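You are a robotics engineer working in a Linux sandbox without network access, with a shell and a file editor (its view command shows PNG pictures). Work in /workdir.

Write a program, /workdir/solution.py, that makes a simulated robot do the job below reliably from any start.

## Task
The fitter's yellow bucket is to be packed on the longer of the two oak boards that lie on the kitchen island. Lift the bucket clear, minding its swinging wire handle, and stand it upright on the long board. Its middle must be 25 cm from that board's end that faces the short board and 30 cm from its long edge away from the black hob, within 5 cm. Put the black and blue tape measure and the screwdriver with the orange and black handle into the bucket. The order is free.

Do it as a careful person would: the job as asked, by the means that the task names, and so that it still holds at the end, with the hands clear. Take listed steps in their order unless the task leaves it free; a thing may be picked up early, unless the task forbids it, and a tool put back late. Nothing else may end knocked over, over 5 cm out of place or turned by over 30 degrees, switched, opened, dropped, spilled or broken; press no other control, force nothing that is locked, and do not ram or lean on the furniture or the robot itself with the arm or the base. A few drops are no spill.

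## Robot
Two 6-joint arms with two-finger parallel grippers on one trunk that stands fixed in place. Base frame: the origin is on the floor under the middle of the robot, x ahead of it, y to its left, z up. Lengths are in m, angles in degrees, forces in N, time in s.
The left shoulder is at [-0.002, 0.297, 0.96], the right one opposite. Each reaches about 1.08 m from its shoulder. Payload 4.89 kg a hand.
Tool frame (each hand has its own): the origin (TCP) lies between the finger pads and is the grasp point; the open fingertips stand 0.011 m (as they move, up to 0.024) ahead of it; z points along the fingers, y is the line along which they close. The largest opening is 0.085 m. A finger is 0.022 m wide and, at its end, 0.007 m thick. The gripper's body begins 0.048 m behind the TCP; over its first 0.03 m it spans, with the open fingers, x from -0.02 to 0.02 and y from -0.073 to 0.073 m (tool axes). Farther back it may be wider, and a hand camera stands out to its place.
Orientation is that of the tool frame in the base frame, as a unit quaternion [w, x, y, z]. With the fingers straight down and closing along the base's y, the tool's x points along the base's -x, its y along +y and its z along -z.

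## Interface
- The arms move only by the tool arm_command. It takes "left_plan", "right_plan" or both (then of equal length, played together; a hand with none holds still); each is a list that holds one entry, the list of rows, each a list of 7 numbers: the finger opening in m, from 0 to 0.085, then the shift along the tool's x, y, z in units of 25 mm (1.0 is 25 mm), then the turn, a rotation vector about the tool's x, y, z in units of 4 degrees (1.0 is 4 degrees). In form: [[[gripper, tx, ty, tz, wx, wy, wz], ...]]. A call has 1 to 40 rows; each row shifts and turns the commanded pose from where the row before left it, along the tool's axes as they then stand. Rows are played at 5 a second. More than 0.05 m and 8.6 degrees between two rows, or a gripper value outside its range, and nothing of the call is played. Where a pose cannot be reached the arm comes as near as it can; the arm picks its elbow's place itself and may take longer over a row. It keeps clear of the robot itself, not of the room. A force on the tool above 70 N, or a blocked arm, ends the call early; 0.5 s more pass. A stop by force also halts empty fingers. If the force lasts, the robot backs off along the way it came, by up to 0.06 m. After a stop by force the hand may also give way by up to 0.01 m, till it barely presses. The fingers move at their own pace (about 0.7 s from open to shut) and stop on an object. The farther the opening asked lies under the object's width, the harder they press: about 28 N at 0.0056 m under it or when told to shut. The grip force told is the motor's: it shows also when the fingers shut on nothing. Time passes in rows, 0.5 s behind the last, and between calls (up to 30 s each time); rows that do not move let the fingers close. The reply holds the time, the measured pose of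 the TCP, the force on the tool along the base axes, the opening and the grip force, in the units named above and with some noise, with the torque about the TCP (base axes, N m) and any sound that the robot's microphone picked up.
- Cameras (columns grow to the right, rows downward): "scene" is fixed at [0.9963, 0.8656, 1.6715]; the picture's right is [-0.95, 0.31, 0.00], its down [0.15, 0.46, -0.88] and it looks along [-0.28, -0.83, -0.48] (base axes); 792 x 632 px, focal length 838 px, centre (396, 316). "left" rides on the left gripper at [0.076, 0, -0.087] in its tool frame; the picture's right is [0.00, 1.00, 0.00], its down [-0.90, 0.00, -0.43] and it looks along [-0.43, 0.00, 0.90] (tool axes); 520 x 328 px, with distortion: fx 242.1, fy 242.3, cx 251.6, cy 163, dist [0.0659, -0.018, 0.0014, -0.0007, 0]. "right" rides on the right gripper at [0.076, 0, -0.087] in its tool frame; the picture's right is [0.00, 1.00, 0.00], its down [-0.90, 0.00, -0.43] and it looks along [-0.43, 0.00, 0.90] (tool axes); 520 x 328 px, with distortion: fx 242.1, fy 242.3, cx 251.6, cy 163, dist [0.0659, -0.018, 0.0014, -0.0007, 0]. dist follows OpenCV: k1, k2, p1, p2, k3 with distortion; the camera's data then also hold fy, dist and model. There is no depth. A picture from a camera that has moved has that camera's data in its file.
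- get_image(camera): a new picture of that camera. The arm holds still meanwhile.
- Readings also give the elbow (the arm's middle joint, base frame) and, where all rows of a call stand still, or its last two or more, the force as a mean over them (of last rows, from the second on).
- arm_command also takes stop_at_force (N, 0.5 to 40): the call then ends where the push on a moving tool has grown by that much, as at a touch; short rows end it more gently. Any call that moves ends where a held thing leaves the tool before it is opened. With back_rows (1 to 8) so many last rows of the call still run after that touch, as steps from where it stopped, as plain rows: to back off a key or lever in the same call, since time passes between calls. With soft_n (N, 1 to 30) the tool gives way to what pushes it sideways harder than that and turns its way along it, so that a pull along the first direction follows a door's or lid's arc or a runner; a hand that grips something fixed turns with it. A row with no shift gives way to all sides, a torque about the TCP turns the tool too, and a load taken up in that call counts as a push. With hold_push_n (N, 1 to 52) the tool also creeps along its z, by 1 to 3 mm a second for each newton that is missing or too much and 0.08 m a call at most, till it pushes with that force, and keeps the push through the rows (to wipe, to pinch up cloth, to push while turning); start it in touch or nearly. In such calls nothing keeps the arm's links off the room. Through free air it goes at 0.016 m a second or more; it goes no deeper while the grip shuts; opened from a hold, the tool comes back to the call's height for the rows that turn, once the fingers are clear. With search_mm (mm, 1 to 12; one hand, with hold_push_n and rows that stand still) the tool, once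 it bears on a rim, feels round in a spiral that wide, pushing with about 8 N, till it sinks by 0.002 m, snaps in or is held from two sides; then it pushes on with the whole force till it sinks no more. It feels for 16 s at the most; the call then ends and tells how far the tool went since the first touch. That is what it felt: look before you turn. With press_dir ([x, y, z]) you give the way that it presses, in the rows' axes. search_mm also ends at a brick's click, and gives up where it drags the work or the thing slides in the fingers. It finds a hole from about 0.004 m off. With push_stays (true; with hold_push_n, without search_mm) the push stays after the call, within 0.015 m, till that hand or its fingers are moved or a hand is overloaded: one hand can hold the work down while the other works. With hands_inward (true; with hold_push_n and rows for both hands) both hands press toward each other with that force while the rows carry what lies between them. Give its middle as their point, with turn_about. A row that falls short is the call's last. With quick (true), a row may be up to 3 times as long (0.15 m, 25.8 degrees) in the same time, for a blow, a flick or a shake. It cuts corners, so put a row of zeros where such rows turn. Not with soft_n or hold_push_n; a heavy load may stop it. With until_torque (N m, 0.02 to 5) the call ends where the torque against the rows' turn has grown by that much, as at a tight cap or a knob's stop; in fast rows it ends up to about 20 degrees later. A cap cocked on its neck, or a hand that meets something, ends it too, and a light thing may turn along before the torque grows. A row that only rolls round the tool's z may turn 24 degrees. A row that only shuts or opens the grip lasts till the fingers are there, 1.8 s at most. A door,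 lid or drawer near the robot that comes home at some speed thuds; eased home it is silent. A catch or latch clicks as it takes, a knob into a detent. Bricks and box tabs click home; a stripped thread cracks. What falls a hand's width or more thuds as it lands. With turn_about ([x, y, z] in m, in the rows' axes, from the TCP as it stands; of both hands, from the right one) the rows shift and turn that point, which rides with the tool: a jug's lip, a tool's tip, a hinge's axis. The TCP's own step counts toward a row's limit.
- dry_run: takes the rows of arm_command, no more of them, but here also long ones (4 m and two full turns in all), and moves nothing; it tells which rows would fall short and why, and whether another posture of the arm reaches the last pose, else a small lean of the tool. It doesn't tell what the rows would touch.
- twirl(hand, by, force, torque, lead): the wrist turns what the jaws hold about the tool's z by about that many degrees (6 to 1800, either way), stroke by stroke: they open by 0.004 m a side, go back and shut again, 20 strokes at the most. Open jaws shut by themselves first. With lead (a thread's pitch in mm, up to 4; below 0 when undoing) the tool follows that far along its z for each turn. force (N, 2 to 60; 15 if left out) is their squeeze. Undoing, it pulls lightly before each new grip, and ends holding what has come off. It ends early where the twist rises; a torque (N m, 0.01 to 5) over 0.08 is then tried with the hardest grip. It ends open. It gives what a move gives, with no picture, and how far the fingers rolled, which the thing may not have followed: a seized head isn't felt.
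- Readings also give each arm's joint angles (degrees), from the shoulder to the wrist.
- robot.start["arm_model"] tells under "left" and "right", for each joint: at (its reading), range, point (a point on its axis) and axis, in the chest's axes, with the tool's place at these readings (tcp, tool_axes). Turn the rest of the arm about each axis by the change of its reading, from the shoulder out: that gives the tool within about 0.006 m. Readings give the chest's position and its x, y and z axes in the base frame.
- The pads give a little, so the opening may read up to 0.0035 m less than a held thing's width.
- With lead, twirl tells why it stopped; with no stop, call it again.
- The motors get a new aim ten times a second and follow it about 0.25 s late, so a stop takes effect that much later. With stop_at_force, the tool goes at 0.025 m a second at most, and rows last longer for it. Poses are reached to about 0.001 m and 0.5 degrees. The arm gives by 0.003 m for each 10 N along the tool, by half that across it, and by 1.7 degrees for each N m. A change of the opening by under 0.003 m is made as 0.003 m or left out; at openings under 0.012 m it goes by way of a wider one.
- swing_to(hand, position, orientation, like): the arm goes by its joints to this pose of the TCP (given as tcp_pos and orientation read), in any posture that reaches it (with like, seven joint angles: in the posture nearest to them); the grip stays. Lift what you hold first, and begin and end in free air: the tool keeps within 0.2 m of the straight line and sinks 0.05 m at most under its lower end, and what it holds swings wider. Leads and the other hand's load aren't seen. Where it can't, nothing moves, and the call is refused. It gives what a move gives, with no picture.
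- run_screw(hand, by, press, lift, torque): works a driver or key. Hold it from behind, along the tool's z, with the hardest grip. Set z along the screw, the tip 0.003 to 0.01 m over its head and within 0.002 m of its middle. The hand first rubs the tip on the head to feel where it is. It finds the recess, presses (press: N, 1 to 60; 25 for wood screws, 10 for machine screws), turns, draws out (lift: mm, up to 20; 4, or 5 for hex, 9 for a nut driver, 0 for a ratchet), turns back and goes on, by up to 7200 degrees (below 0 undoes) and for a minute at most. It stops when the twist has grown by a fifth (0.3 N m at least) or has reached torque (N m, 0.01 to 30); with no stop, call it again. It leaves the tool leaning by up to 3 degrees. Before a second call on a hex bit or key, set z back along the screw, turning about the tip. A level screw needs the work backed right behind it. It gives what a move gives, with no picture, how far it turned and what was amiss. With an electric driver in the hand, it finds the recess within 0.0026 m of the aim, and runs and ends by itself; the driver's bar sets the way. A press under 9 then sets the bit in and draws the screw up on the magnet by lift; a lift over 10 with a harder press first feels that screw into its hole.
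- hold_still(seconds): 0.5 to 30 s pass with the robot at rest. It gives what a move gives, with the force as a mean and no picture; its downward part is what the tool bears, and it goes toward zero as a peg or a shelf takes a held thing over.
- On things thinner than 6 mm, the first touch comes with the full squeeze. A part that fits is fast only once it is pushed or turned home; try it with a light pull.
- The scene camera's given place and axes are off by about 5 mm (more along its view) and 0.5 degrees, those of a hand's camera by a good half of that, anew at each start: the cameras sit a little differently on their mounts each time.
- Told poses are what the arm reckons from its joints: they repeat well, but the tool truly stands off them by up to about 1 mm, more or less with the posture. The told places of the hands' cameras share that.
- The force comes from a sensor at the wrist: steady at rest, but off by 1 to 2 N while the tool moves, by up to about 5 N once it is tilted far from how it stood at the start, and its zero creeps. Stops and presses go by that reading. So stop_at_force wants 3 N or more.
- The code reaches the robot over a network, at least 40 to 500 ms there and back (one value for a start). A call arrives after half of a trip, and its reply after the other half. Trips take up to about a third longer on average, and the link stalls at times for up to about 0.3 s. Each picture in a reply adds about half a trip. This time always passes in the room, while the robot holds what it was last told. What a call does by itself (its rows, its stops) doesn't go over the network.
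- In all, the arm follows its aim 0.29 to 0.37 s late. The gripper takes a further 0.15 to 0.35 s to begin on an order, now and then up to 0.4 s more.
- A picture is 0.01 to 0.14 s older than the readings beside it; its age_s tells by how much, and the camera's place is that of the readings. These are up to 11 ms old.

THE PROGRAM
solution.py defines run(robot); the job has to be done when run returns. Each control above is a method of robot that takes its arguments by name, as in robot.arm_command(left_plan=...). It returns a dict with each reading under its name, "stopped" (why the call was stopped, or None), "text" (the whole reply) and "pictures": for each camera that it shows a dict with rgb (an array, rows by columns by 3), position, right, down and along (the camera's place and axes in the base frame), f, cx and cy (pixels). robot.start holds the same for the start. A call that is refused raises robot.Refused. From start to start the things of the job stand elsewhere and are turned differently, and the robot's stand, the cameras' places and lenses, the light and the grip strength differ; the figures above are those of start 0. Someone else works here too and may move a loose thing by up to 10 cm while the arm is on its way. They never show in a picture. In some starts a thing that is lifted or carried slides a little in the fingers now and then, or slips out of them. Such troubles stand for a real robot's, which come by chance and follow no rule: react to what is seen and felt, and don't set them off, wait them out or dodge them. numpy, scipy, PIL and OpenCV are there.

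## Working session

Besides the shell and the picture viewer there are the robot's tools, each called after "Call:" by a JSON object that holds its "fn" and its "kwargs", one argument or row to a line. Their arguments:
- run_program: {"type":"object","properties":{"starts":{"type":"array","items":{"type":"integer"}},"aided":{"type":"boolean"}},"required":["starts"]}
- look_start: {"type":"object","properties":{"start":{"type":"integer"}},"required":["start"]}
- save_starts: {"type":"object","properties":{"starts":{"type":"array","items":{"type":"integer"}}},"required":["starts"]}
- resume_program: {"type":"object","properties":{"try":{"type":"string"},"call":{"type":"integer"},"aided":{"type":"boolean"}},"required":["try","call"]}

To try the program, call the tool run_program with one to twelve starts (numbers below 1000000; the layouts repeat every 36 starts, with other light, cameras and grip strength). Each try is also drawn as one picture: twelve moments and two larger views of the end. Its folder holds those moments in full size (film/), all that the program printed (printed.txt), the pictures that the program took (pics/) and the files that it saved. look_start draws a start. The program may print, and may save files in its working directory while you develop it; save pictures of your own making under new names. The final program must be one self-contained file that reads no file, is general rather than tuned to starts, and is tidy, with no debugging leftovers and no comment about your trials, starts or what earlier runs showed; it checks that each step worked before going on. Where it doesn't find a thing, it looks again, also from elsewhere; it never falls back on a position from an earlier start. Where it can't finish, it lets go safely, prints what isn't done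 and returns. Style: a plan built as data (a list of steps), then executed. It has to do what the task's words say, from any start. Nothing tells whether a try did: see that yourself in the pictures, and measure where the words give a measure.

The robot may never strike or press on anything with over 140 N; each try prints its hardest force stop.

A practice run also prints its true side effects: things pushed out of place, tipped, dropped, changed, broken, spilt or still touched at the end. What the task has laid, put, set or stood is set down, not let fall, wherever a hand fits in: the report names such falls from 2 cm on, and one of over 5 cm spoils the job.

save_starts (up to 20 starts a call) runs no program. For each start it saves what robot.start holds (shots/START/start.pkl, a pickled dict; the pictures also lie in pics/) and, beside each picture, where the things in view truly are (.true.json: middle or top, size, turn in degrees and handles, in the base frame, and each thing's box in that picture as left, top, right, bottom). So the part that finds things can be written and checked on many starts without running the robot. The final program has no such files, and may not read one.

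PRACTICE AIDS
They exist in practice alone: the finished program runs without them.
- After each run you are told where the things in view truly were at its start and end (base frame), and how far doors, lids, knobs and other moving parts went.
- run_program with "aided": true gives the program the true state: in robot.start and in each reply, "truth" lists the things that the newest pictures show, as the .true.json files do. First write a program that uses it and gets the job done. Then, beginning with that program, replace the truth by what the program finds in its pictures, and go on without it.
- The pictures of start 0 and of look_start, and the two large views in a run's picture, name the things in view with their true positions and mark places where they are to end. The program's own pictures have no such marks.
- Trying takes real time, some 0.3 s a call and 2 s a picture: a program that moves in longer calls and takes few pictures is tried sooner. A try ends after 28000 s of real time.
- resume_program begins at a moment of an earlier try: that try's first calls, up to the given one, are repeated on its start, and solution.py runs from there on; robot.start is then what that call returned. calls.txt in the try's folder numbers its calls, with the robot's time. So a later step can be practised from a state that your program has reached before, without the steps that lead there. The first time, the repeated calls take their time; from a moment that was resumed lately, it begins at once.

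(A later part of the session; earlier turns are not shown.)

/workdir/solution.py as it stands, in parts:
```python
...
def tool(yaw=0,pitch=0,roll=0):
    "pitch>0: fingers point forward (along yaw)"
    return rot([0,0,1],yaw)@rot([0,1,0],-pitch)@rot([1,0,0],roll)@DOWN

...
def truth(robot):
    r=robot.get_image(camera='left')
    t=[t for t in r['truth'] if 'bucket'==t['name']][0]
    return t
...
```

View /workdir/dev/m.png

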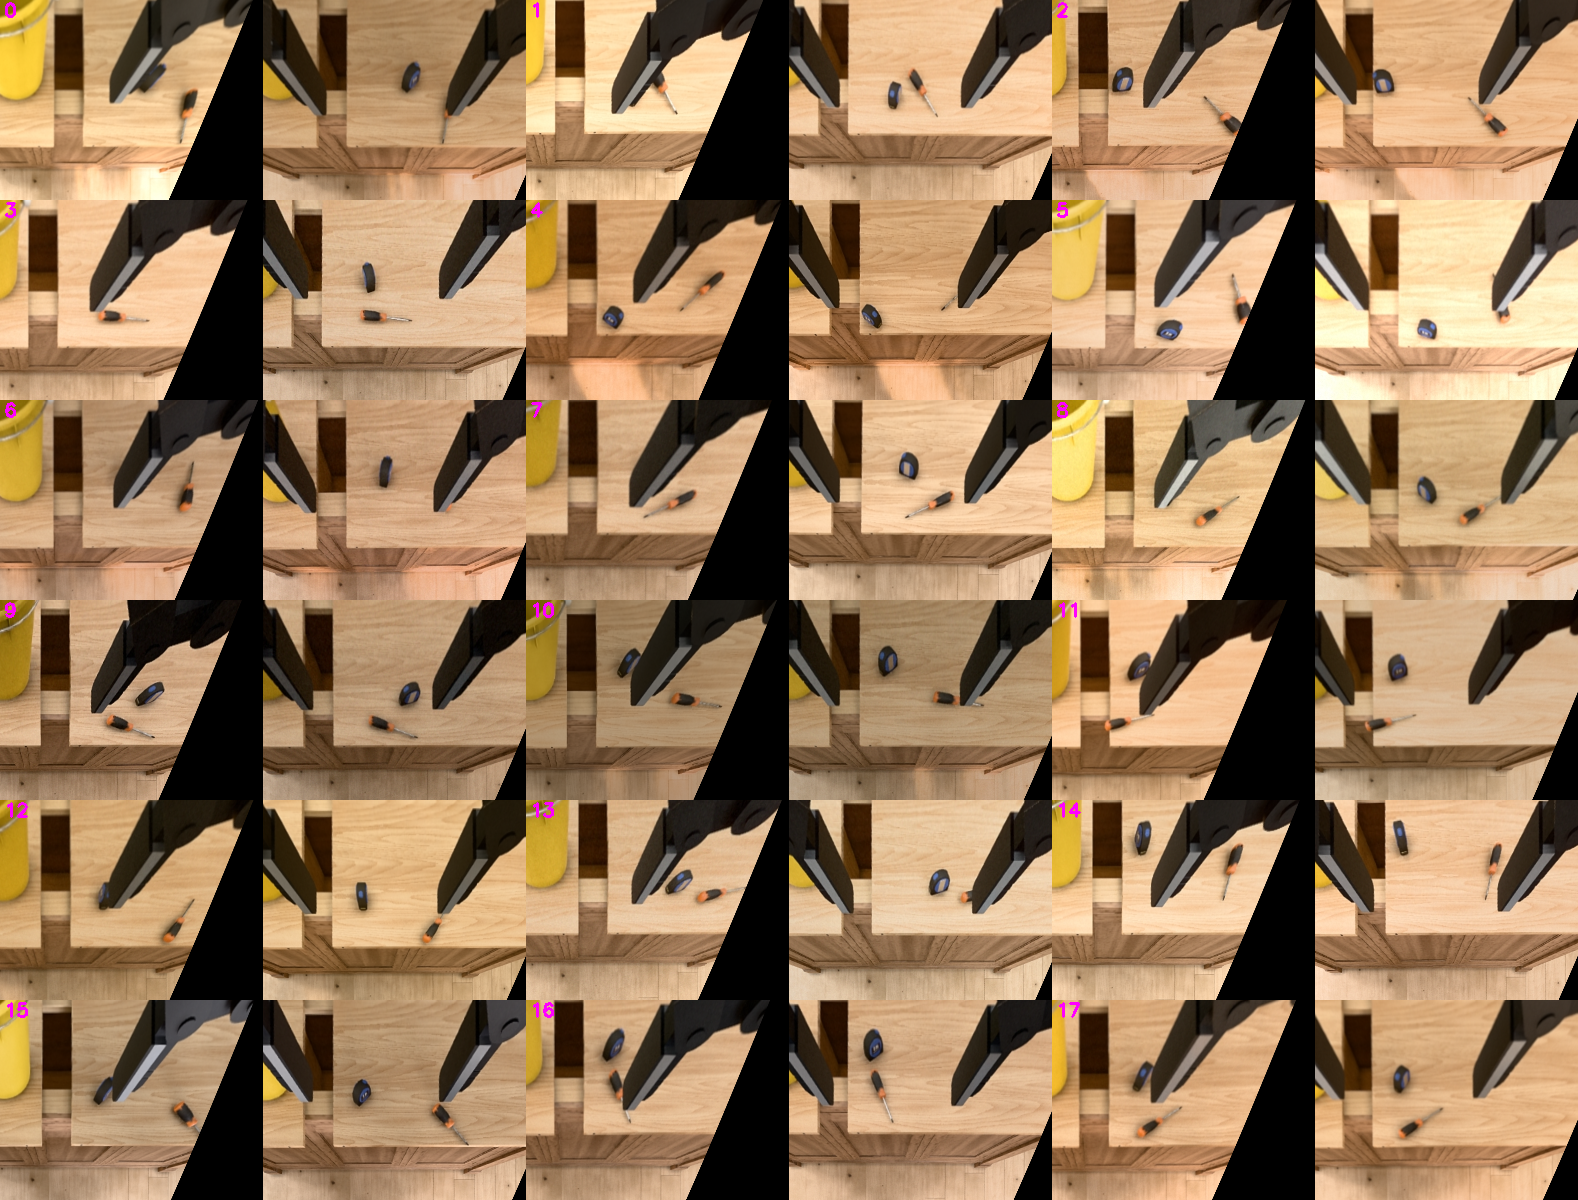

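```bash
cd /workdir; mkdir -p dev/src; cat > dev/src/10_head.py <<'E'
"""Stand the yellow bucket on the long oak board and pack two tools into it.

The tools are laid aside, the left hand lifts the bucket by its rim onto the
long board's near corner, the right hand lowers the tools into it there and
then lifts it on to its place.  Lengths are in metres, angles in degrees, and
places are in the robot's base frame.
"""
from collections import namedtuple
from itertools import product

import cv2
import numpy as np
from scipy.ndimage import map_coordinates, uniform_filter1d
from scipy.optimize import least_squares
from scipy.spatial.transform import Rotation

TAPE, DRIVER = "tape measure", "screwdriver"

# Places on the long board: (from its long edge away from the hob, from its end at the short board).
GOAL = (0.30, 0.25)
GOAL_SLACK = 0.02
LOADING_PLACES = [(0.15, v) for v in (0.25, 0.22, 0.19, 0.16)] + [(0.13, 0.14)]
ASIDE = {DRIVER: (0.21, 0.54), TAPE: (0.16, 0.73)}

# The bucket, from the middle of its foot.
BUCKET_HEIGHT, BUCKET_FLOOR = 0.265, 0.008
FOOT_RADIUS, WALL_RADIUS, LIP_RADIUS, LIP_HEIGHT = 0.102, 0.1315, 0.139, 0.011
WIRE_RADIUS, WIRE_HEIGHT = 0.147, 0.248
PINCH_DEPTH, PINCH_RADIUS, PINCH_LEAN = 0.042, 0.130, 8.0

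# The hand, in tool axes.
OPEN = 0.085
CAMERA_PLACE = np.array([0.076, 0.0, -0.087])

UP = np.array([0.0, 0.0, 1.0])
FINGERS_DOWN = np.diag([-1.0, 1.0, -1.0])


class Setback(Exception):
    """A step did not work out; the robot has to look again and plan anew."""


# ---------------------------------------------------------------- geometry

class Pose(namedtuple("Pose", "p R")):
    """A frame: its origin and a matrix whose columns are its axes."""

    def place(self, points):
        return self.p + np.asarray(points) @ self.R.T

    def then(self, other):
        return Pose(self.place(other.p), self.R @ other.R)

    def inverse(self):
        return Pose(-self.R.T @ self.p, self.R.T)

    def raised(self, height):
        return Pose(self.p + height * UP, self.R)

    def backed(self, distance):
        return Pose(self.p - distance * self.R[:, 2], self.R)

    @property
    def yaw(self):
        return bearing(self.R[:, 0])


def turn(yaw=0.0, pitch=0.0, roll=0.0):
    """Rotation about z, then the new y (positive dips x), then the new x."""
    return Rotation.from_euler("ZYX", [yaw, pitch, roll], degrees=True).as_matrix()


def hand_axes(yaw, lean=0.0, roll=0.0):
    """Fingers down and leaning towards `yaw`, which is also where the camera looks."""
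    return turn(yaw, -lean, roll) @ FINGERS_DOWN


def heading(yaw):
    yaw = np.radians(yaw)
    return np.stack([np.cos(yaw), np.sin(yaw), 0.0 * yaw], -1)


def bearing(vector):
    return np.degrees(np.arctan2(vector[1], vector[0]))


def wrap(angle):
    return (angle + 180.0) % 360.0 - 180.0


def flat_distance(a, b):
    return np.linalg.norm((np.asarray(a) - b)[..., :2], axis=-1)


def angle_between(R0, R1):
    return np.degrees(Rotation.from_matrix(R0.T @ R1).magnitude())


def ring(radius, height, count=72):
    return radius * heading(np.arange(count) * 360.0 / count) + height * UP


def fingertip(opening):
    """How far the fingertips stand ahead of the TCP."""
    return 0.024 - 0.013 * (opening / OPEN) ** 2


class Board(namedtuple("Board", "corner across along")):
    """The long board's top: its corner by the robot and the short board, and its two edges."""

    def at(self, u, v):
        return self.corner + u * self.across + v * self.along

    def measure(self, point):
        return (point - self.corner) @ self.across, (point - self.corner) @ self.along


# ---------------------------------------------------------------- the tools' shapes

# The screwdriver's x axis runs from its middle to its tip; this is its handle's radius along x.
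HANDLE_PROFILE = [(-0.102, 0.011), (-0.096, 0.0150), (-0.070, 0.0163), (-0.045, 0.0150),
                  (-0.022, 0.0122), (-0.006, 0.0120)]
DRIVER_TIP, DRIVER_GRIP = 0.102, -0.045
# The tape measure's x axis is its length, y its thickness and z its height when it stands.
TAPE_SIZE = np.array([0.072, 0.032, 0.067])

# Each tool as balls (x, y, z, radius), for keeping clear of it.
BALLS = {
    DRIVER: np.array([[x, 0, 0, 0.0155] for x in np.linspace(-0.087, -0.02, 5)]
                     + [[x, 0, 0, 0.003] for x in np.linspace(0.0, 0.099, 8)]),
    TAPE: np.array([[x, 0, z, 0.016] for x in (-0.02, 0, 0.02) for z in (-0.0175, 0, 0.0175)]),
}


def placed_balls(name, pose):
    return np.c_[pose.place(BALLS[name][:, :3]), BALLS[name][:, 3]]


def underside(name, pose):
    balls = placed_balls(name, pose)
    return (balls[:, 2] - balls[:, 3]).min()


def stands(tape):
    return abs(tape.R[2, 2]) > 0.7

E
cat > dev/src/30_arm.py <<'E'

# ---------------------------------------------------------------- the arms

class Kinematics:
    """One arm's joints, from the model that the robot tells; works on many poses at once."""

    JOINTS = [0, 1, 3, 4, 5, 6]
    LEAST_ELBOW, LIMIT_MARGIN = 10.0, 4.0

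    def __init__(self, start, side):
        model = start["arm_model"][side]
        chest = Pose(np.array(start["chest position"]), np.array(start["chest axes"]).T)
        self.rest = np.radians(model["at"])[self.JOINTS]
        limits = np.array(model["range"])[self.JOINTS] + [self.LIMIT_MARGIN, -self.LIMIT_MARGIN]
        limits[2, 0] = self.LEAST_ELBOW
        self.low, self.high = np.radians(limits).T
        self.points = chest.place(np.array(model["point"])[self.JOINTS])
        axes = np.array(model["axis"])[self.JOINTS] @ chest.R.T
        self.axes = axes / np.linalg.norm(axes, axis=1, keepdims=True)
        self.tool = chest.then(Pose(np.array(model["tcp"]), np.array(model["tool_axes"]).T))

    def forward(self, q):
        """The tool's origins and axes, and a point on each joint's axis with that axis."""
        R, shift = np.tile(np.eye(3), (len(q), 1, 1)), np.zeros((len(q), 3))
        points, axes = [], []
        for point, axis, angle in zip(self.points, self.axes, (q - self.rest).T):
            points.append(R @ point + shift)
            axes.append(R @ axis)
            R = R @ Rotation.from_rotvec(angle[:, None] * axis).as_matrix()
            shift = points[-1] - R @ point
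        return R @ self.tool.p + shift, R @ self.tool.R, np.stack(points, 1), np.stack(axes, 1)

    def solve(self, poses):
        """Joint angles for the poses, in the posture of the start, and which poses they reach."""
        goal_p, goal_R = np.array([p for p, _ in poses]), np.array([R for _, R in poses])
        q = np.tile(self.rest, (len(poses), 1))
        for _ in range(16):
            p, R, points, axes = self.forward(q)
            error = np.c_[goal_p - p, 0.3 * (goal_R[:, :, 2] - R[:, :, 2])]
            J = np.concatenate([np.cross(axes, p[:, None] - points),
                                0.3 * np.cross(axes, R[:, None, :, 2])], 2)[:, :5]
            step = np.linalg.solve(J @ J.transpose(0, 2, 1) + 2e-5 * np.eye(5), J @ error[..., None])[..., 0]
            step /= np.maximum(1.0, np.abs(step).max(1, keepdims=True) / 0.4)
            q[:, :5] = np.clip(q[:, :5] + step, self.low[:5], self.high[:5])
        roll = np.arctan2((np.cross(R[:, :, 0], goal_R[:, :, 0]) * axes[:, 5]).sum(1),
                          (R[:, :, 0] * goal_R[:, :, 0]).sum(1))
        q[:, 5] = np.radians(wrap(np.degrees(q[:, 5] + roll)))
        return q, (np.linalg.norm(error, axis=1) < 0.001) & (self.low[5] < q[:, 5]) & (q[:, 5] < self.high[5])

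    def balls(self, q, opening, load=None):
        """The arm from the elbow on, the hand and its load, as balls (x, y, z, radius)."""
        p, R, points, axes = self.forward(q)
        elbow, wrist1, wrist2 = points[:, 2], points[:, 3], points[:, 4]
        wrist3 = wrist2 + axes[:, 4] * ((p - wrist2) * axes[:, 4]).sum(1, keepdims=True)
        links = [(elbow, wrist1, 0.0, 20), (wrist1, wrist2, -0.16, 8), (wrist2, wrist3, -0.2, 7),
                 (wrist3, p - 0.1 * R[:, :, 2], 0.0, 7)]
        centres = [a + t * (b - a) for a, b, first, count in links for t in np.linspace(first, 1, count)]
        radii = [0.04] * len(centres)
        hand = [[0.081, 0, -0.097, 0.03], [0, 0, -0.065, 0.022]]
        for side, half in product((-1, 1), [opening / 2]):
            hand += [[0, side * 0.05, -0.065, 0.022], [0, side * (half + 0.012), -0.03, 0.018],
                     [0, side * (half + 0.003), fingertip(opening) - 0.010, 0.010]]
        for ball in hand + ([] if load is None else list(load)):
            centres.append(p + R @ np.array(ball[:3]))
            radii.append(ball[3])
        return np.stack(centres, 1), np.array(radii)


def interpolate(start, end, stride, long_way):
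    """Poses along a straight line, eased at both ends, yawing the short or the long way round."""
    change = end.R @ start.R.T
    yaw = np.degrees(np.arctan2(change[1, 0] - change[0, 1], change[0, 0] + change[1, 1]))
    if long_way:
        yaw -= np.copysign(360.0, yaw)
    tilt = Rotation.from_matrix(start.R.T @ turn(-yaw) @ end.R).as_rotvec()
    swing = abs(yaw) + np.degrees(np.linalg.norm(tilt))
    count = int(np.ceil(1.5 * max(np.linalg.norm(end.p - start.p) / stride, swing / min(8.0, 250 * stride), 0.1)))
    t = np.arange(1, count + 1) / count
    return [Pose(start.p + s * (end.p - start.p), turn(s * yaw) @ start.R @ Rotation.from_rotvec(s * tilt).as_matrix())
            for s in t * t * (3 - 2 * t)]


class Arm:
    """Moves one hand and keeps track of what it holds."""

    def __init__(self, link, side):
        self.link, self.side = link, side
        self.model = Kinematics(link.robot.start, side)
        self.grip = min(OPEN, self.opening)
        self.holding = None
        self.in_hand = None

    def reading(self, name):
        return self.link.state[f"{self.side}_{name}"]

    @property
    def pose(self):
        w, x, y, z = self.reading("orientation")
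        return Pose(np.array(self.reading("tcp_pos")), Rotation.from_quat([x, y, z, w]).as_matrix())

    @property
    def opening(self):
        return self.reading("opening")

    @property
    def load(self):
        return placed_balls(self.holding, self.in_hand) if self.holding in BALLS else None

    def bearing_to(self, point):
        return bearing(point - self.model.points[0])

    def reaches(self, poses):
        return self.model.solve(poses)[1]

    def route(self, stops, stride=0.04, start=None):
        """The poses and joint angles of a way through the stops, or None if the arm cannot follow it."""
        here, poses, angles = start or self.pose, [], []
        for stop in stops:
            for long_way in (False, True):
                leg = interpolate(here, stop, stride, long_way)
                q, reached = self.model.solve([here] + leg)
                if reached[1 + len(leg) // 3:].all() and np.abs(np.diff(q, axis=0)).max() < np.radians(40):
                    break
            else:
                return None
            here, poses, angles = stop, poses + leg, angles + list(q[1:])
        return poses, np.array(angles)

    def follow(self, poses, touch=None):
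        """Play the poses; with `touch`, stop at a push of that many newtons.  True if all were played."""
        rows, here = [], self.pose
        for pose in poses:
            step = here.inverse().then(pose)
            rotation = Rotation.from_matrix(step.R).as_rotvec(degrees=True)
            rows.append([self.grip, *(step.p / 0.025).tolist(), *(rotation / 4.0).tolist()])
            here = pose
        options = {} if touch is None else {"stop_at_force": touch}
        return not any(self.link.play(self.side, rows[i:i + 40], **options) for i in range(0, len(rows), 40))

    def move(self, *stops, stride=0.04, touch=None):
        """Go straight from stop to stop.  True unless something halted the hand."""
        route = self.route(stops, stride)
        if route is None:
            raise Setback(f"the {self.side} hand cannot reach that far")
        return self.follow(route[0], touch)

    def set_grip(self, opening):
        if abs(opening - self.grip) > 0.001:
            self.grip = float(opening)
            self.link.play(self.side, [[self.grip, 0, 0, 0, 0, 0, 0]] * 2)

    def let_go(self, opening):
        self.set_grip(min(OPEN, opening))
        self.holding = self.in_hand = None

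    def force(self):
        """The force on the hand at rest."""
        self.link.state = self.link.robot.hold_still(seconds=0.5)
        return np.array(self.reading("contact_force"))

    def picture(self):
        return self.link.picture(self.side)


class Link:
    """The calls to the robot and its newest readings."""

    def __init__(self, robot):
        self.robot, self.state = robot, robot.start

    def play(self, side, rows, **options):
        """Play rows on one hand; returns why they were stopped, or None."""
        self.state = self.robot.arm_command(**{f"{side}_plan": [rows]}, **options)
        return self.state["stopped"]

    def picture(self, camera):
        opening = self.state.get(f"{camera}_opening")
        return Picture(self.robot.get_image(camera=camera)["pictures"][camera], opening)

E
cat > dev/src/40_job.py <<'E'

# ---------------------------------------------------------------- what is known of the worktop

def bucket_gap(bucket, centres, radii):
    """How far balls are from the bucket's wall and from its handle."""
    r, z = flat_distance(centres, bucket.p), centres[..., 2] - bucket.p[2]
    foot, run = np.array([0.102, 0.0]), np.array([0.030, BUCKET_HEIGHT - 0.005])
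    t = np.clip(((r - foot[0]) * run[0] + z * run[1]) / (run @ run), 0, 1)
    wall = np.hypot(r - foot[0] - t * run[0], z - t * run[1]) - 0.005
    wire = np.hypot(r - WIRE_RADIUS, z - WIRE_HEIGHT + 0.003) - 0.011
    return np.minimum(wall, wire) - radii


def balls_gap(balls, centres, radii):
    return (np.linalg.norm(centres[..., None, :] - balls[:, :3], axis=-1) - balls[:, 3]).min(-1) - radii


class Job:
    """The two arms, and where the things were last seen."""

    def __init__(self, robot):
        self.link = Link(robot)
        self.left, self.right = Arm(self.link, "left"), Arm(self.link, "right")
        self.board = None
        self.bucket = None
        self.tools = {}
        self.packed = {}

    def clearance(self, arm, q, opening=None, ignore=(), with_load=True):
        """For each set of joint angles, how near the arm and its load come to the things."""
        centres, radii = arm.model.balls(q, arm.opening if opening is None else opening,
                                         arm.load if with_load else None)
        gaps = [np.ones(centres.shape[:2])]
        if self.board and "board" not in ignore:
            gaps.append(centres[..., 2] - radii - self.board.corner[2])
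        if self.bucket and "bucket" not in ignore:
            gaps.append(bucket_gap(self.bucket, centres, radii))
        for name, pose in self.tools.items():
            if name not in ignore and name != arm.holding:
                gaps.append(balls_gap(placed_balls(name, pose), centres, radii))
        return np.min(gaps, axis=(0, 2))

    def free_route(self, arm, goal, stride=0.04):
        """The simplest way to the goal that keeps clear of everything, or None."""
        here = arm.pose
        options = [[goal]]
        for rise in (0.05, 0.12):
            top = max(here.p[2], goal.p[2]) + rise
            options.append([here.raised(top - here.p[2]), goal.raised(top - goal.p[2]), goal])
        options.insert(1, [here.raised(max(0.0, goal.p[2] - here.p[2])),
                           goal.raised(max(0.0, here.p[2] - goal.p[2])), goal])
        for radius, height in ((0.6, 1.27), (0.45, 1.32)):
            high = [Pose(np.r_[arm.model.points[0][:2], height] + radius * heading(arm.bearing_to(end.p)), end.R)
                    for end in (here, goal)]
            options += [[high[0], goal], [high[1], goal], high + [goal], [here.raised(0.1)] + high + [goal]]
        for stops in options:
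            stops = [b for a, b in zip([here] + stops, stops)
                     if b is goal or np.linalg.norm(a.p - b.p) > 0.002 or angle_between(a.R, b.R) > 1]
            route = arm.route(stops, stride)
            if route:
                gaps = self.clearance(arm, route[1])
                if gaps.min() > min(0.025, gaps[0] - 0.002, gaps[-1] - 0.002):
                    return route[0]
        return None

    def travel(self, arm, goal, stride=0.04):
        poses = self.free_route(arm, goal, stride)
        if poses is None:
            raise Setback(f"the {arm.side} hand has no free way")
        if not arm.follow(poses):
            raise Setback(f"the {arm.side} hand was halted on its way")

    def view(self, arm, target, distance, slant, swing=0.0):
        """A picture of the target from that far, the line of sight slanted away from the arm; or None."""
        yaw = arm.bearing_to(target) + swing
        poses = []
        for extra, farther in product(range(0, 40, 5), (0.0, 0.06)):
            R = hand_axes(yaw, slant + extra - 16.0)
            sight = turn(yaw, 90.0 - slant - extra)[:, 0]
            poses.append(Pose(target - (distance + farther) * sight - R @ CAMERA_PLACE, R))
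        q, reached = arm.model.solve(poses)
        usable = reached & (self.clearance(arm, q, OPEN) > 0.03)
        for pose in [pose for pose, ok in zip(poses, usable) if ok][:4]:
            if self.free_route(arm, pose):
                self.travel(arm, pose)
                if not arm.holding:
                    arm.set_grip(OPEN)
                return arm.picture()
        return None

    def park(self, arm):
        outward = 10.0 if arm is self.left else -25.0
        place = np.r_[arm.model.points[0][:2], 1.35] + 0.38 * heading(outward)
        if np.linalg.norm(arm.pose.p - place) > 0.02:
            self.travel(arm, Pose(place, hand_axes(outward)))

    def other(self, arm):
        return self.right if arm is self.left else self.left

    def loading_place(self):
        """The spot on the long board, well in the right hand's reach, that the left hand still gets to."""
        for place in LOADING_PLACES:
            foot = self.board.at(*place)
            pinch = pinch_pose(foot, self.left.bearing_to(foot) + 180.0 + 30.0)
            if self.left.reaches([pinch.raised(0.07)])[0]:
                break
        return foot


# ---------------------------------------------------------------- handling the tools

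def grasp_poses(name, tool, board_height, lean):
    """Ways to take a tool, the best first, and its width between the fingers.

    `lean` is the wished lean of the fingers towards the tool's x axis.
    """
    if name == DRIVER:
        width, spot, tip_height, roll_cost = 0.031, tool.place([DRIVER_GRIP, 0, 0]), 0.004, 0.6
    elif stands(tool):
        width, spot, tip_height, roll_cost = TAPE_SIZE[1], tool.p, 0.032, 3.0
    else:
        width, spot, tip_height, roll_cost = TAPE_SIZE[2], tool.p, 0.005, 3.0
    found = []
    for flip, pitch, roll in product((0, 180), range(-30, 31, 5), range(-30, 31, 5)):
        R = turn(tool.yaw, 0, roll) @ turn(0, -pitch) @ turn(flip) @ FINGERS_DOWN
        corner = 0.011 * abs(R[2, 0]) + (width / 2 + 0.007) * abs(R[2, 1])
        depth = (spot[2] - board_height - tip_height - corner) / -R[2, 2]
        tcp = spot + (depth - fingertip(width)) * R[:, 2]
        if name == TAPE or depth > 0.003:
            found.append((abs(pitch - lean) + roll_cost * abs(roll) + flip / 12, Pose(tcp, R)))
    return [pose for _, pose in sorted(found, key=lambda item: item[0])], width


def choose_grasp(job, arm, name, lean):
    """The best grasp that the arm reaches without touching anything else, with the opening to go in with."""
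    poses, width = grasp_poses(name, job.tools[name], job.board.corner[2], lean)
    usable = np.ones(len(poses), bool)
    for stage in ([pose.raised(0.06) for pose in poses], [pose.backed(HOVER) for pose in poses], poses):
        q, reached = arm.model.solve(stage)
        usable &= reached & (job.clearance(arm, q, OPEN, ignore=(name, "board")) > 0.006)
    if not usable.any():
        raise Setback(f"the {name} lies where the hand cannot take it")
    return poses[int(np.argmax(usable))], width


HOVER = 0.10


def pick_up(job, arm, name, lean):
    """Take a tool and lift it a little, looking again at each stage in case it has been moved."""
    for _ in range(6):
        grasp, width = choose_grasp(job, arm, name, lean)
        job.travel(arm, grasp.backed(HOVER))
        arm.set_grip(OPEN)
        if not spot_tool(job, name, arm.picture()):
            locate_tool(job, name)
            continue
        grasp, width = choose_grasp(job, arm, name, lean)
        hover = grasp.backed(HOVER)
        if np.linalg.norm(hover.p - arm.pose.p) > 0.025 or angle_between(hover.R, arm.pose.R) > 15:
            continue
        aimed = job.tools[name]
        arrived = arm.move(grasp.backed(0.07), grasp, stride=0.01, touch=5)
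        if arrived and spot_tool(job, name, arm.picture()) and same_place(name, aimed, job.tools[name]):
            seen = arm.pose.inverse().then(job.tools[name])
            arm.set_grip(0.0)
            if abs(arm.opening - width) < 0.009:
                arm.holding, arm.in_hand = name, squared(seen)
                arm.move(arm.pose.raised(0.05), stride=0.015)
                check_hold(arm, width)
                return width
            arm.set_grip(OPEN)
        arm.move(hover, stride=0.02)
    raise Setback(f"the {name} could not be taken")


def same_place(name, before, after):
    period = 360.0 if name == DRIVER else 180.0
    turned = abs((after.yaw - before.yaw + period / 2) % period - period / 2)
    return flat_distance(before.p, after.p) < 0.012 and turned < 10


def squared(in_hand):
    """A tool's pose in the hand once the fingers have lined it up between them."""
    x = in_hand.R[:, 0] * [1, 0, 1]
    x /= np.linalg.norm(x)
    axis = np.cross(in_hand.R[:, 0], x)
    return Pose(in_hand.p * [1, 0, 1], Rotation.from_rotvec(axis).as_matrix() @ in_hand.R)


def check_hold(arm, width):
    if abs(arm.opening - width) > 0.011:
        raise Setback(f"the {arm.holding} has slipped out of the {arm.side} hand")


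def lay_aside(job, name):
    """Move a tool along the board, out of the bucket's way, and leave it pointing away from the arm."""
    arm = job.right
    job.park(job.left)
    width = pick_up(job, arm, name, 0)
    place = job.board.at(*ASIDE[name])
    lying, grasp = job.tools[name], arm.pose.raised(-0.05)
    poses = []
    for off, flip in product((0, 20, -20, 40, -40, 60, -60), (0,) if name == DRIVER else (0, 180)):
        R = turn(arm.bearing_to(place) + off + flip - lying.yaw)
        poses.append(Pose(np.r_[place[:2], lying.p[2]] + R @ (grasp.p - lying.p), R @ grasp.R))
    down = next((pose for pose in poses if arm.reaches([pose])[0]
                 and job.free_route(arm, pose.raised(0.05), 0.03)), None)
    if down is None:
        raise Setback(f"the {name} cannot be laid aside")
    job.travel(arm, down.raised(0.05), 0.03)
    check_hold(arm, width)
    arm.move(down.raised(0.02), stride=0.015, touch=4) and arm.move(down.raised(-0.003), stride=0.003, touch=4)
    check_hold(arm, width)
    job.tools[name] = down.then(arm.in_hand)
    arm.let_go(OPEN)
    arm.move(arm.pose.backed(HOVER), stride=0.025)
    if not spot_tool(job, name, arm.picture()):
        locate_tool(job, name)
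    if flat_distance(job.tools[name].p, place) > 0.11:
        raise Setback(f"the {name} has not stayed where it was laid")


def resting_poses(job, name, held):
    """Poses of a tool that touches the bucket's floor, each with how far it would still settle."""
    middle, found = job.bucket.p, []
    if name == DRIVER:
        roll = np.degrees(np.arctan2(held.R[2, 1], held.R[2, 2]))
        for yaw, pitch, side in product(range(0, 360, 15), (6, 10, 14, 18), (-14, -7, 0, 7, 14)):
            found.append((Pose(middle, turn(yaw, pitch, roll + side)), 0.0015 * (pitch - 6) + 0.0001 * abs(side)))
    else:
        flat = turn(0, 0, 90 * round(np.degrees(np.arctan2(held.R[2, 1], held.R[2, 2])) / 90))
        for where, out, yaw, pitch in product(range(0, 360, 20), (0.04, 0.055), range(0, 360, 20), (-10, 0, 10)):
            found.append((Pose(middle + out * heading(where), turn(yaw, pitch) @ flat), 0.0004 * abs(pitch)))
    floor = middle[2] + BUCKET_FLOOR
    found = [(pose.raised(floor - underside(name, pose)), settle) for pose, settle in found]
    if name == TAPE:
        found = [(pose, settle) for pose, settle in found if fits(job, name, pose)]
    return found


def fits(job, name, pose):
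    balls = placed_balls(name, pose)
    gaps = [bucket_gap(job.bucket, balls[:, :3], balls[:, 3])]
    gaps += [balls_gap(placed_balls(other, job.bucket.then(there)), balls[:, :3], balls[:, 3])
             for other, there in job.packed.items() if there]
    return np.min(gaps) > 0.009


def way_into_bucket(job, arm, name):
    """Three poses that take the held tool from above the rim to the bucket's floor."""
    options = resting_poses(job, name, arm.pose.then(arm.in_hand))
    hands = [pose.then(arm.in_hand.inverse()) for pose, _ in options]
    reached = arm.reaches(hands) if hands else []
    options = [(hand.raised(short), settle + 2 * short) for hand, (_, settle), ok in zip(hands, options, reached)
               if ok for short in (0.0, 0.004, 0.008, 0.013, 0.02, 0.03)]
    if options:
        q, reached = arm.model.solve([hand for hand, _ in options])
        gaps = job.clearance(arm, q, arm.opening + 0.015, ignore=("board",), with_load=False)
        costs = np.array([cost for _, cost in options]) - 0.7 * np.minimum(gaps, 0.018)
        rim = job.bucket.p[2] + BUCKET_HEIGHT
        for index in [i for i in np.argsort(costs) if reached[i] and gaps[i] > 0.009][:25]:
            bottom = options[index][0]
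            inside = bottom.raised(rim - 0.06 - bottom.p[2])
            lean = Rotation.from_rotvec(np.cross(bottom.R[:, 2], -UP))
            for upright in (0.0, 0.4, 0.8, 1.2):
                above = Pose(bottom.p, (lean ** upright).as_matrix() @ bottom.R)
                above = above.raised(rim + 0.025 - underside(name, above.then(arm.in_hand)))
                route = arm.route([inside, bottom], 0.02, start=above) if arm.reaches([above])[0] else None
                if route and job.clearance(arm, route[1], ignore=("board",), with_load=False).min() > 0.008:
                    return above, inside, bottom
    raise Setback(f"the hand finds no way into the bucket with the {name}")


def pack(job, name):
    """Take a tool and set it down on the bucket's floor."""
    arm = job.right
    job.park(job.left)
    lean = -12 if name == DRIVER else -15 * np.sign(job.tools[name].R[:, 0] @ heading(arm.bearing_to(job.tools[name].p)))
    width = pick_up(job, arm, name, lean)
    for _ in range(4):
        above, inside, bottom = way_into_bucket(job, arm, name)
        job.travel(arm, above, 0.03)
        check_hold(arm, width)
        aimed = job.bucket
        if not spot_bucket(job, arm.picture()):
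            locate_bucket(job, arm)
            continue
        shift = job.bucket.p - aimed.p
        if np.linalg.norm(shift) > 0.012:
            continue
        above, inside, bottom = (Pose(pose.p + shift, pose.R) for pose in (above, inside, bottom))
        (arm.move(inside, bottom.raised(0.02), stride=0.008, touch=5)
         and arm.move(bottom.raised(-0.002), stride=0.003, touch=4))
        check_hold(arm, width)
        down = arm.pose.p[2] < bottom.p[2] + 0.015
        if down:
            job.packed[name] = job.bucket.inverse().then(arm.pose.then(arm.in_hand))
            del job.tools[name]
            arm.let_go(width + 0.014)
        arm.move(*([inside] if arm.pose.p[2] < inside.p[2] else []), above, stride=0.02)
        if down:
            look_into_bucket(job)
            if name not in job.packed:
                raise Setback(f"the {name} is not to be seen in the bucket")
            return
    raise Setback(f"the {name} did not get down into the bucket")


# ---------------------------------------------------------------- handling the bucket

def pinch_pose(foot, direction, lean=PINCH_LEAN):
    """The hand astride the bucket's wall, on the side of it that faces `direction`."""
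    tcp = foot + PINCH_RADIUS * heading(direction) + (BUCKET_HEIGHT - PINCH_DEPTH) * UP
    return Pose(tcp, turn(direction, lean) @ hand_axes(-90.0))


def choose_carry(job, place):
    """An arm with its pinches at the bucket and at the place; it takes the rim away from the handle.

    The bucket's x axis runs through the handle's ears, and the handle rests on the side of negative y.
    """
    bucket = job.bucket
    best = None
    for arm in (job.left, job.right):
        towards = [arm.bearing_to(foot) + 180.0 for foot in (bucket.p, place)]
        options = []
        for sector, swing in product((140, 150, 130, 120, 160, 40, 30, 50, 60, 20), range(-60, 61, 10)):
            start, end = bucket.yaw + sector, bucket.yaw + sector + swing
            cost = abs(wrap(start - towards[0])) / 3 + min(abs(sector - 140), abs(sector - 40))
            if arm is job.left:
                cost += abs(wrap(end - towards[1] - 30.0))
            else:
                cost += abs(wrap(end - towards[1])) / 3 + abs(swing) / 2
            options.append((cost, pinch_pose(bucket.p, start), pinch_pose(place, end)))
        usable = np.ones(len(options), bool)
        for index, height in ((1, PINCH_HOVER - 0.01), (2, PINCH_HOVER - 0.01)):
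            usable &= arm.reaches([option[index].raised(height) for option in options])
        for option in [option for option, ok in zip(options, usable) if ok]:
            if best is None or option[0] < best[0]:
                best = (*option, arm)
    return best and best[1:]


PINCH_HOVER, PINCH_OPENING, CARRY_HEIGHT = 0.075, 0.06, 0.045


def over_pinch(arm, pinch):
    """The pose from which the fingers go down astride the wall, leaning more where the reach asks it."""
    for lean in (0, 6, 12, 18):
        pose = Pose(pinch.backed(PINCH_HOVER).p, pinch.R @ turn(0, 0, lean))
        if arm.reaches([pose])[0]:
            break
    return pose


def take_bucket(job, place):
    """Pinch the bucket's wall, deep enough that it hangs level."""
    for _ in range(5):
        choice = choose_carry(job, place)
        if choice is None:
            raise Setback("neither hand reaches both the bucket and its place")
        pinch, end, arm = choice
        job.park(job.other(arm))
        job.travel(arm, over_pinch(arm, pinch))
        arm.set_grip(OPEN)
        aimed = job.bucket
        if spot_bucket(job, arm.picture()) and flat_distance(aimed.p, job.bucket.p) < 0.015:
            pinch = Pose(pinch.p + job.bucket.p - aimed.p, pinch.R)
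            aimed = job.bucket
            arm.set_grip(PINCH_OPENING)
            if (arm.move(pinch.backed(0.04), pinch, stride=0.008, touch=6)
                    and spot_bucket(job, arm.picture()) and flat_distance(aimed.p, job.bucket.p) < 0.012):
                arm.set_grip(0.0)
                if 0.004 < arm.opening < 0.021:
                    arm.holding = "bucket"
                    return arm, pinch, end
                arm.set_grip(PINCH_OPENING)
            arm.move(over_pinch(arm, pinch), stride=0.015)
        locate_bucket(job, arm)
    raise Setback("the bucket could not be taken")


def set_bucket_down(arm, pinch):
    """Lower the held bucket until it stands flat, and draw the fingers off it."""
    for _ in range(4):
        if arm.move(pinch.raised(-0.002), stride=0.004, touch=10) or arm.pose.p[2] < pinch.p[2] + 0.004:
            break
        if arm.force()[2] > 8.0:
            break
    arm.let_go(PINCH_OPENING)
    arm.move(over_pinch(arm, pinch), stride=0.015)


def carry_bucket(job, place):
    """Lift the bucket clear, carry it low over the boards and stand it at the place."""
    arm, pinch, end = take_bucket(job, place)
    lifted = arm.move(pinch.raised(0.065), stride=0.01)
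    if not lifted or arm.opening < 0.004 or arm.force()[2] > -2.0:
        raise Setback("the bucket did not come up with the hand")
    if not arm.move(end.raised(CARRY_HEIGHT), stride=0.022) or arm.opening < 0.004:
        raise Setback("the bucket was not carried all the way")
    job.bucket = end.then(pinch.inverse().then(job.bucket))
    set_bucket_down(arm, end)
    locate_bucket(job, arm)
    if flat_distance(job.bucket.p, place) > GOAL_SLACK:
        raise Setback("the bucket does not stand where it was to")

E
cat > dev/aid.py <<'E'

# ---- development only: true state in place of vision, with a log of the pictures
import pickle
LOG=[]
class Picture:
    def __init__(s,d,opening): s.d=d; s.opening=opening
def _picture(self,camera):
    import sys
    r=self.robot.get_image(camera=camera)
    p=Picture(r['pictures'][camera],self.state.get(f'{camera}_opening')); p.truth={t['name']:t for t in r.get('truth',[])}
    f=sys._getframe(); names=[]
    while f and len(names)<6: names.append(f.f_code.co_name); f=f.f_back
    n=len(LOG); LOG.append(n)
    pickle.dump(dict(pic=r['pictures'][camera],cam=camera,opening=p.opening,truth=p.truth,who=names,state={k:v for k,v in self.state.items() if k.startswith(camera)}),open(f'v{n:03d}.pkl','wb'))
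    print('  pic',n,camera,[x for x in names[1:] if x not in('picture','run')][:3],{k[:6]:(t['centre'],t['yaw'],t.get('tilt'),t.get('foot_top_z')) for k,t in p.truth.items() if k in('bucket','tape measure','cross screwdriver')})
    return p
Link.picture=_picture
_play=Link.play
def _p(self,side,rows,**o):
    r=_play(self,side,rows,**o); s=self.state
    if r or o or len(rows)==2 and not any(rows[0][1:]): print('  t',s['t'],side,s[side+'_tcp_pos'],'F',s[side+'_contact_force'],'M',s[side+'_moment'],'w',s[side+'_opening'],o,(r or '')[:110])
    if 'out of reach' in s['text']: print('  REACH',[l for l in s['text'].split('\n') if 'reach' in l])
    return r
Link.play=_p
def spot_tool(job,name,pic):
    t=pic.truth.get({TAPE:'tape measure',DRIVER:'cross screwdriver'}[name])
    if not t: return False
    c=np.array(t['centre'])
    if name==DRIVER: R=turn(bearing(c-t['handles'][0]))
    else: R=turn(t['yaw'],0,0 if t['foot_top_z'][1]-t['foot_top_z'][0]>0.05 else 90)
    job.tools[name]=Pose(c,R); return True
def spot_bucket(job,pic):
    t=pic.truth.get('bucket')
    if not t: return False
    job.bucket=Pose(np.r_[t['centre'][:2],0.904],turn(t['yaw'])); return True
def locate_bucket(job,arm):
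    assert spot_bucket(job,job.view(arm,job.bucket.p+0.2*UP,0.42,35))
def locate_tool(job,name):
    assert spot_tool(job,name,job.view(job.right,job.tools[name].p,0.4,15))
def look_into_bucket(job):
    pic=job.view(job.right,job.bucket.p,0.43,9); spot_bucket(job,pic)
    for n in list(job.packed):
        spot_tool(job,n,pic); job.packed[n]=job.bucket.inverse().then(job.tools.pop(n))
def run(robot):
    job=Job(robot)
    job.travel(job.right,Pose(np.array([0.40,-0.22,1.36]),hand_axes(0)))
    pic=job.right.picture(); top=np.array(pic.truth['long oak board']['top'])
    job.board=Board(top+[-0.335,0.531,0],np.array([1.,0,0]),np.array([0,-1.,0]))
    spot_bucket(job,job.left.picture()); locate_bucket(job,job.left); job.park(job.left)
    pic=job.view(job.right,job.board.at(0.22,0.2),0.5,16)
    for n in (TAPE,DRIVER): spot_tool(job,n,pic)
    for f,*a in [(lay_aside,TAPE),(lay_aside,DRIVER),(carry_bucket,job.loading_place()),(lambda j:(j.park(j.left),locate_bucket(j,j.right)),),(pack,DRIVER),(pack,TAPE),(carry_bucket,job.board.at(*GOAL)),(look_into_bucket,),(Job.park,job.right)]:
        print('==',f.__name__,a); f(job,*a)
    job.link.picture('scene')
E
cat dev/src/10_head.py dev/src/30_arm.py dev/src/40_job.py dev/aid.py > solution.py
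cat > dev/fake.py <<'E'
# crude offline stand-in for the robot, to catch programming errors in the planning code
import pickle,sys,json,numpy as np,os,time
from scipy.spatial.transform import Rotation as Rot
class Fake:
    class Refused(Exception): pass
    def __init__(s,i):
        s.start=pickle.load(open(f'/workdir/shots/{i}/start.pkl','rb')); s.st={k:v for k,v in s.start.items() if k!='pictures'}
        s.T={}
        for c in ('scene','left','right'):
            for t in json.load(open(f'/workdir/shots/{i}/pics/000_{c}.true.json'))['things']: s.T[t['name']]=t
        s.obj={}
        for n,t in s.T.items():
            if 'centre' in t:
                y=t['yaw'] if 'handles' not in t else np.degrees(np.arctan2(*(np.array(t['centre'])-t['handles'][0])[1::-1]))
                s.obj[n]=[np.array(t['centre']),Rot.from_euler('z',y,degrees=True).as_matrix()]
        s.held={}; s.pose={h:[np.array(s.st[h+'_tcp_pos']),Rot.from_quat(np.roll(s.st[h+'_orientation'],-1)).as_matrix()] for h in('left','right')}
    def arm_command(s,left_plan=None,right_plan=None,**o):
        h='left' if left_plan else 'right'; rows=(left_plan or right_plan)[0]; p,R=s.pose[h]
        assert 1<=len(rows)<=40
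        for r in rows:
            assert np.linalg.norm(r[1:4])<=2 and np.linalg.norm(r[4:])<=2.15,r
            p=p+R@np.array(r[1:4])*0.025; R=R@Rot.from_rotvec(np.array(r[4:])*4,degrees=True).as_matrix()
        s.pose[h]=[p,R]; g=rows[-1][0]
        if g<0.01 and h not in s.held:
            n=min(s.obj,key=lambda n:np.linalg.norm(s.obj[n][0]-p)+(0 if (n=='bucket')==(p[2]>1.1) else 9))
            if n=='bucket' or np.linalg.norm(s.obj[n][0]-p)<0.06: s.held[h]=(n,R.T@(s.obj[n][0]-p),R.T@s.obj[n][1])
        if g>0.02: s.held.pop(h,None)
        if h in s.held:
            n,a,B=s.held[h]; s.obj[n]=[p+R@a,R@B]; g=0.014 if n=='bucket' else 0.031
        s.st=dict(s.st); s.st.update({h+'_tcp_pos':np.round(p,4).tolist(),h+'_orientation':np.roll(Rot.from_matrix(R).as_quat(),1).tolist(),h+'_opening':g,h+'_contact_force':[0,0,-5 if h in s.held else 0],'t':round(s.st['t']+0.2*len(rows)+0.7,1)})
        return s.st
    def hold_still(s,seconds): return s.st
    def get_image(s,camera):
        T=[s.T['long oak board']]
        for n,(p,R) in s.obj.items():
            T.append(dict(s.T[n],centre=np.round(p,3).tolist(),yaw=round(float(np.degrees(np.arctan2(R[1,0],R[0,0])))),handles=[(p-0.057*R[:,0]).tolist()]))
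        return dict(pictures={camera:None},truth=T)
if __name__=='__main__':
    os.makedirs('/tmp/f',exist_ok=True); os.chdir('/tmp/f'); sys.path.insert(0,'/workdir'); import solution,io,contextlib,traceback
    for i in sys.argv[1:]:
        r=Fake(i); b=io.StringIO(); t=time.time()
        try:
            with contextlib.redirect_stdout(b): solution.run(r)
            print(i,'ok',r.st['t'],round(time.time()-t,1))
        except Exception: print(i,b.getvalue()[-300:],traceback.format_exc()[-500:])
        open(f'/tmp/f/log{i}.txt','w').write(b.getvalue())
E
python3 dev/fake.py $(seq 0 17)
```

```text
0 ht ['pick_up', 'pack', '<module>'] {'bucket': ([0.665, -0.255, 1.034], 20, 0, [0.904, 1.169]), 'tape m': ([0.675, -0.765, 0.934], -29, 1, [0.904, 0.971]), 'cross ': ([0.665, -0.255, 0.937], -15, 0, [0.904, 0.935])}
  t 168.5 right [0.6811, -0.7684, 0.9602] F [0, 0, -5] M [0.0, 0.0, 0.0] w 0.031 {} 
 rkdir/solution.py", line 786, in run
    print('==',f.__name__,a); f(job,*a)
                              ~^^^^^^^^
  File "/workdir/solution.py", line 607, in pack
    above, inside, bottom = way_into_bucket(job, arm, name)
                            ~~~~~~~~~~~~~~~^^^^^^^^^^^^^^^^
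  File "/workdir/solution.py", line 597, in way_into_bucket
    raise Setback(f"the hand finds no way into the bucket with the {name}")
solution.Setback: the hand finds no way into the bucket with the tape measure

1 ght ['pick_up', 'pack', '<module>'] {'bucket': ([0.715, -0.185, 1.034], 30, 0, [0.904, 1.169]), 'tape m': ([0.725, -0.665, 0.934], -20, 1, [0.904, 0.971]), 'cross ': ([0.715, -0.185, 0.937], 15, 0, [0.904, 0.935])}
  t 172.1 right [0.7316, -0.6674, 0.9602] F [0, 0, -5] M [0.0, 0.0, 0.0] w 0.031 {} 
 rkdir/solution.py", line 786, in run
    print('==',f.__name__,a); f(job,*a)
                              ~^^^^^^^^
  File "/workdir/solution.py", line 607, in pack
    above, inside, bottom = way_into_bucket(job, arm, name)
                            ~~~~~~~~~~~~~~~^^^^^^^^^^^^^^^^
  File "/workdir/solution.py", line 597, in way_into_bucket
    raise Setback(f"the hand finds no way into the bucket with the {name}")
solution.Setback: the hand finds no way into the bucket with the tape measure

2 ight ['pick_up', 'pack', '<module>'] {'bucket': ([0.665, -0.185, 1.034], 30, 0, [0.904, 1.169]), 'tape m': ([0.675, -0.665, 0.934], -22, 1, [0.904, 0.971]), 'cross ': ([0.665, -0.185, 0.937], 0, 0, [0.904, 0.935])}
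  t 158.2 right [0.6815, -0.6676, 0.9603] F [0, 0, -5] M [0.0, 0.0, 0.0] w 0.031 {} 
 rkdir/solution.py", line 786, in run
    print('==',f.__name__,a); f(job,*a)
                              ~^^^^^^^^
  File "/workdir/solution.py", line 607, in pack
    above, inside, bottom = way_into_bucket(job, arm, name)
                            ~~~~~~~~~~~~~~~^^^^^^^^^^^^^^^^
  File "/workdir/solution.py", line 597, in way_into_bucket
    raise Setback(f"the hand finds no way into the bucket with the {name}")
solution.Setback: the hand finds no way into the bucket with the tape measure

3 ght ['pick_up', 'pack', '<module>'] {'bucket': ([0.665, -0.185, 1.034], 30, 0, [0.904, 1.169]), 'tape m': ([0.675, -0.665, 0.934], -22, 1, [0.904, 0.971]), 'cross ': ([0.665, -0.185, 0.937], 15, 0, [0.904, 0.935])}
  t 158.6 right [0.6816, -0.6677, 0.9603] F [0, 0, -5] M [0.0, 0.0, 0.0] w 0.031 {} 
 rkdir/solution.py", line 786, in run
    print('==',f.__name__,a); f(job,*a)
                              ~^^^^^^^^
  File "/workdir/solution.py", line 607, in pack
    above, inside, bottom = way_into_bucket(job, arm, name)
                            ~~~~~~~~~~~~~~~^^^^^^^^^^^^^^^^
  File "/workdir/solution.py", line 597, in way_into_bucket
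    raise Setback(f"the hand finds no way into the bucket with the {name}")
solution.Setback: the hand finds no way into the bucket with the tape measure

4 ght ['pick_up', 'pack', '<module>'] {'bucket': ([0.715, -0.205, 1.034], 30, 0, [0.904, 1.169]), 'tape m': ([0.725, -0.715, 0.934], -24, 1, [0.904, 0.971]), 'cross ': ([0.715, -0.205, 0.937], 15, 0, [0.904, 0.935])}
  t 170.3 right [0.7315, -0.7179, 0.9602] F [0, 0, -5] M [0.0, 0.0, 0.0] w 0.031 {} 
 rkdir/solution.py", line 786, in run
    print('==',f.__name__,a); f(job,*a)
                              ~^^^^^^^^
  File "/workdir/solution.py", line 607, in pack
    above, inside, bottom = way_into_bucket(job, arm, name)
                            ~~~~~~~~~~~~~~~^^^^^^^^^^^^^^^^
  File "/workdir/solution.py", line 597, in way_into_bucket
    raise Setback(f"the hand finds no way into the bucket with the {name}")
solution.Setback: the hand finds no way into the bucket with the tape measure

5 ht ['pick_up', 'pack', '<module>'] {'bucket': ([0.665, -0.255, 1.034], 20, 0, [0.904, 1.169]), 'tape m': ([0.675, -0.765, 0.934], -29, 1, [0.904, 0.971]), 'cross ': ([0.665, -0.255, 0.937], -15, 0, [0.904, 0.935])}
  t 162.9 right [0.6811, -0.7684, 0.9602] F [0, 0, -5] M [0.0, 0.0, 0.0] w 0.031 {} 
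 rkdir/solution.py", line 786, in run
    print('==',f.__name__,a); f(job,*a)
                              ~^^^^^^^^
  File "/workdir/solution.py", line 607, in pack
    above, inside, bottom = way_into_bucket(job, arm, name)
                            ~~~~~~~~~~~~~~~^^^^^^^^^^^^^^^^
  File "/workdir/solution.py", line 597, in way_into_bucket
    raise Setback(f"the hand finds no way into the bucket with the {name}")
solution.Setback: the hand finds no way into the bucket with the tape measure

6 ght ['pick_up', 'pack', '<module>'] {'bucket': ([0.665, -0.255, 1.034], 20, 0, [0.904, 1.169]), 'tape m': ([0.675, -0.765, 0.934], -29, 1, [0.904, 0.971]), 'cross ': ([0.665, -0.255, 0.937], 15, 0, [0.904, 0.935])}
  t 158.7 right [0.6811, -0.7685, 0.9602] F [0, 0, -5] M [0.0, 0.0, 0.0] w 0.031 {} 
 rkdir/solution.py", line 786, in run
    print('==',f.__name__,a); f(job,*a)
                              ~^^^^^^^^
  File "/workdir/solution.py", line 607, in pack
    above, inside, bottom = way_into_bucket(job, arm, name)
                            ~~~~~~~~~~~~~~~^^^^^^^^^^^^^^^^
  File "/workdir/solution.py", line 597, in way_into_bucket
    raise Setback(f"the hand finds no way into the bucket with the {name}")
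solution.Setback: the hand finds no way into the bucket with the tape measure

7 ght ['pick_up', 'pack', '<module>'] {'bucket': ([0.715, -0.205, 1.034], 30, 0, [0.904, 1.169]), 'tape m': ([0.725, -0.715, 0.934], -24, 1, [0.904, 0.971]), 'cross ': ([0.715, -0.205, 0.937], 15, 0, [0.904, 0.935])}
  t 163.5 right [0.7314, -0.7179, 0.9602] F [0, 0, -5] M [0.0, 0.0, 0.0] w 0.031 {} 
 rkdir/solution.py", line 786, in run
    print('==',f.__name__,a); f(job,*a)
                              ~^^^^^^^^
  File "/workdir/solution.py", line 607, in pack
    above, inside, bottom = way_into_bucket(job, arm, name)
                            ~~~~~~~~~~~~~~~^^^^^^^^^^^^^^^^
  File "/workdir/solution.py", line 597, in way_into_bucket
    raise Setback(f"the hand finds no way into the bucket with the {name}")
solution.Setback: the hand finds no way into the bucket with the tape measure

8 ht ['pick_up', 'pack', '<module>'] {'bucket': ([0.665, -0.255, 1.034], 20, 0, [0.904, 1.169]), 'tape m': ([0.675, -0.765, 0.934], -29, 1, [0.904, 0.971]), 'cross ': ([0.665, -0.255, 0.937], -15, 0, [0.904, 0.935])}
  t 160.7 right [0.6812, -0.7684, 0.9602] F [0, 0, -5] M [0.0, 0.0, 0.0] w 0.031 {} 
 rkdir/solution.py", line 786, in run
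    print('==',f.__name__,a); f(job,*a)
                              ~^^^^^^^^
  File "/workdir/solution.py", line 607, in pack
    above, inside, bottom = way_into_bucket(job, arm, name)
                            ~~~~~~~~~~~~~~~^^^^^^^^^^^^^^^^
  File "/workdir/solution.py", line 597, in way_into_bucket
    raise Setback(f"the hand finds no way into the bucket with the {name}")
solution.Setback: the hand finds no way into the bucket with the tape measure

9 ight ['pick_up', 'pack', '<module>'] {'bucket': ([0.665, -0.235, 1.034], 20, 0, [0.904, 1.169]), 'tape m': ([0.675, -0.715, 0.934], -26, 1, [0.904, 0.971]), 'cross ': ([0.665, -0.235, 0.937], 0, 0, [0.904, 0.935])}
  t 161.1 right [0.6813, -0.7181, 0.9602] F [0, 0, -5] M [0.0, 0.0, 0.0] w 0.031 {} 
 rkdir/solution.py", line 786, in run
    print('==',f.__name__,a); f(job,*a)
                              ~^^^^^^^^
  File "/workdir/solution.py", line 607, in pack
    above, inside, bottom = way_into_bucket(job, arm, name)
                            ~~~~~~~~~~~~~~~^^^^^^^^^^^^^^^^
  File "/workdir/solution.py", line 597, in way_into_bucket
    raise Setback(f"the hand finds no way into the bucket with the {name}")
solution.Setback: the hand finds no way into the bucket with the tape measure

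10 ght ['pick_up', 'pack', '<module>'] {'bucket': ([0.665, -0.235, 1.034], 20, 0, [0.904, 1.169]), 'tape m': ([0.675, -0.715, 0.934], -26, 1, [0.904, 0.971]), 'cross ': ([0.665, -0.235, 0.937], 15, 0, [0.904, 0.935])}
  t 160.5 right [0.6814, -0.7181, 0.9602] F [0, 0, -5] M [0.0, 0.0, 0.0] w 0.031 {} 
 rkdir/solution.py", line 786, in run
    print('==',f.__name__,a); f(job,*a)
                              ~^^^^^^^^
  File "/workdir/solution.py", line 607, in pack
    above, inside, bottom = way_into_bucket(job, arm, name)
                            ~~~~~~~~~~~~~~~^^^^^^^^^^^^^^^^
  File "/workdir/solution.py", line 597, in way_into_bucket
    raise Setback(f"the hand finds no way into the bucket with the {name}")
solution.Setback: the hand finds no way into the bucket with the tape measure

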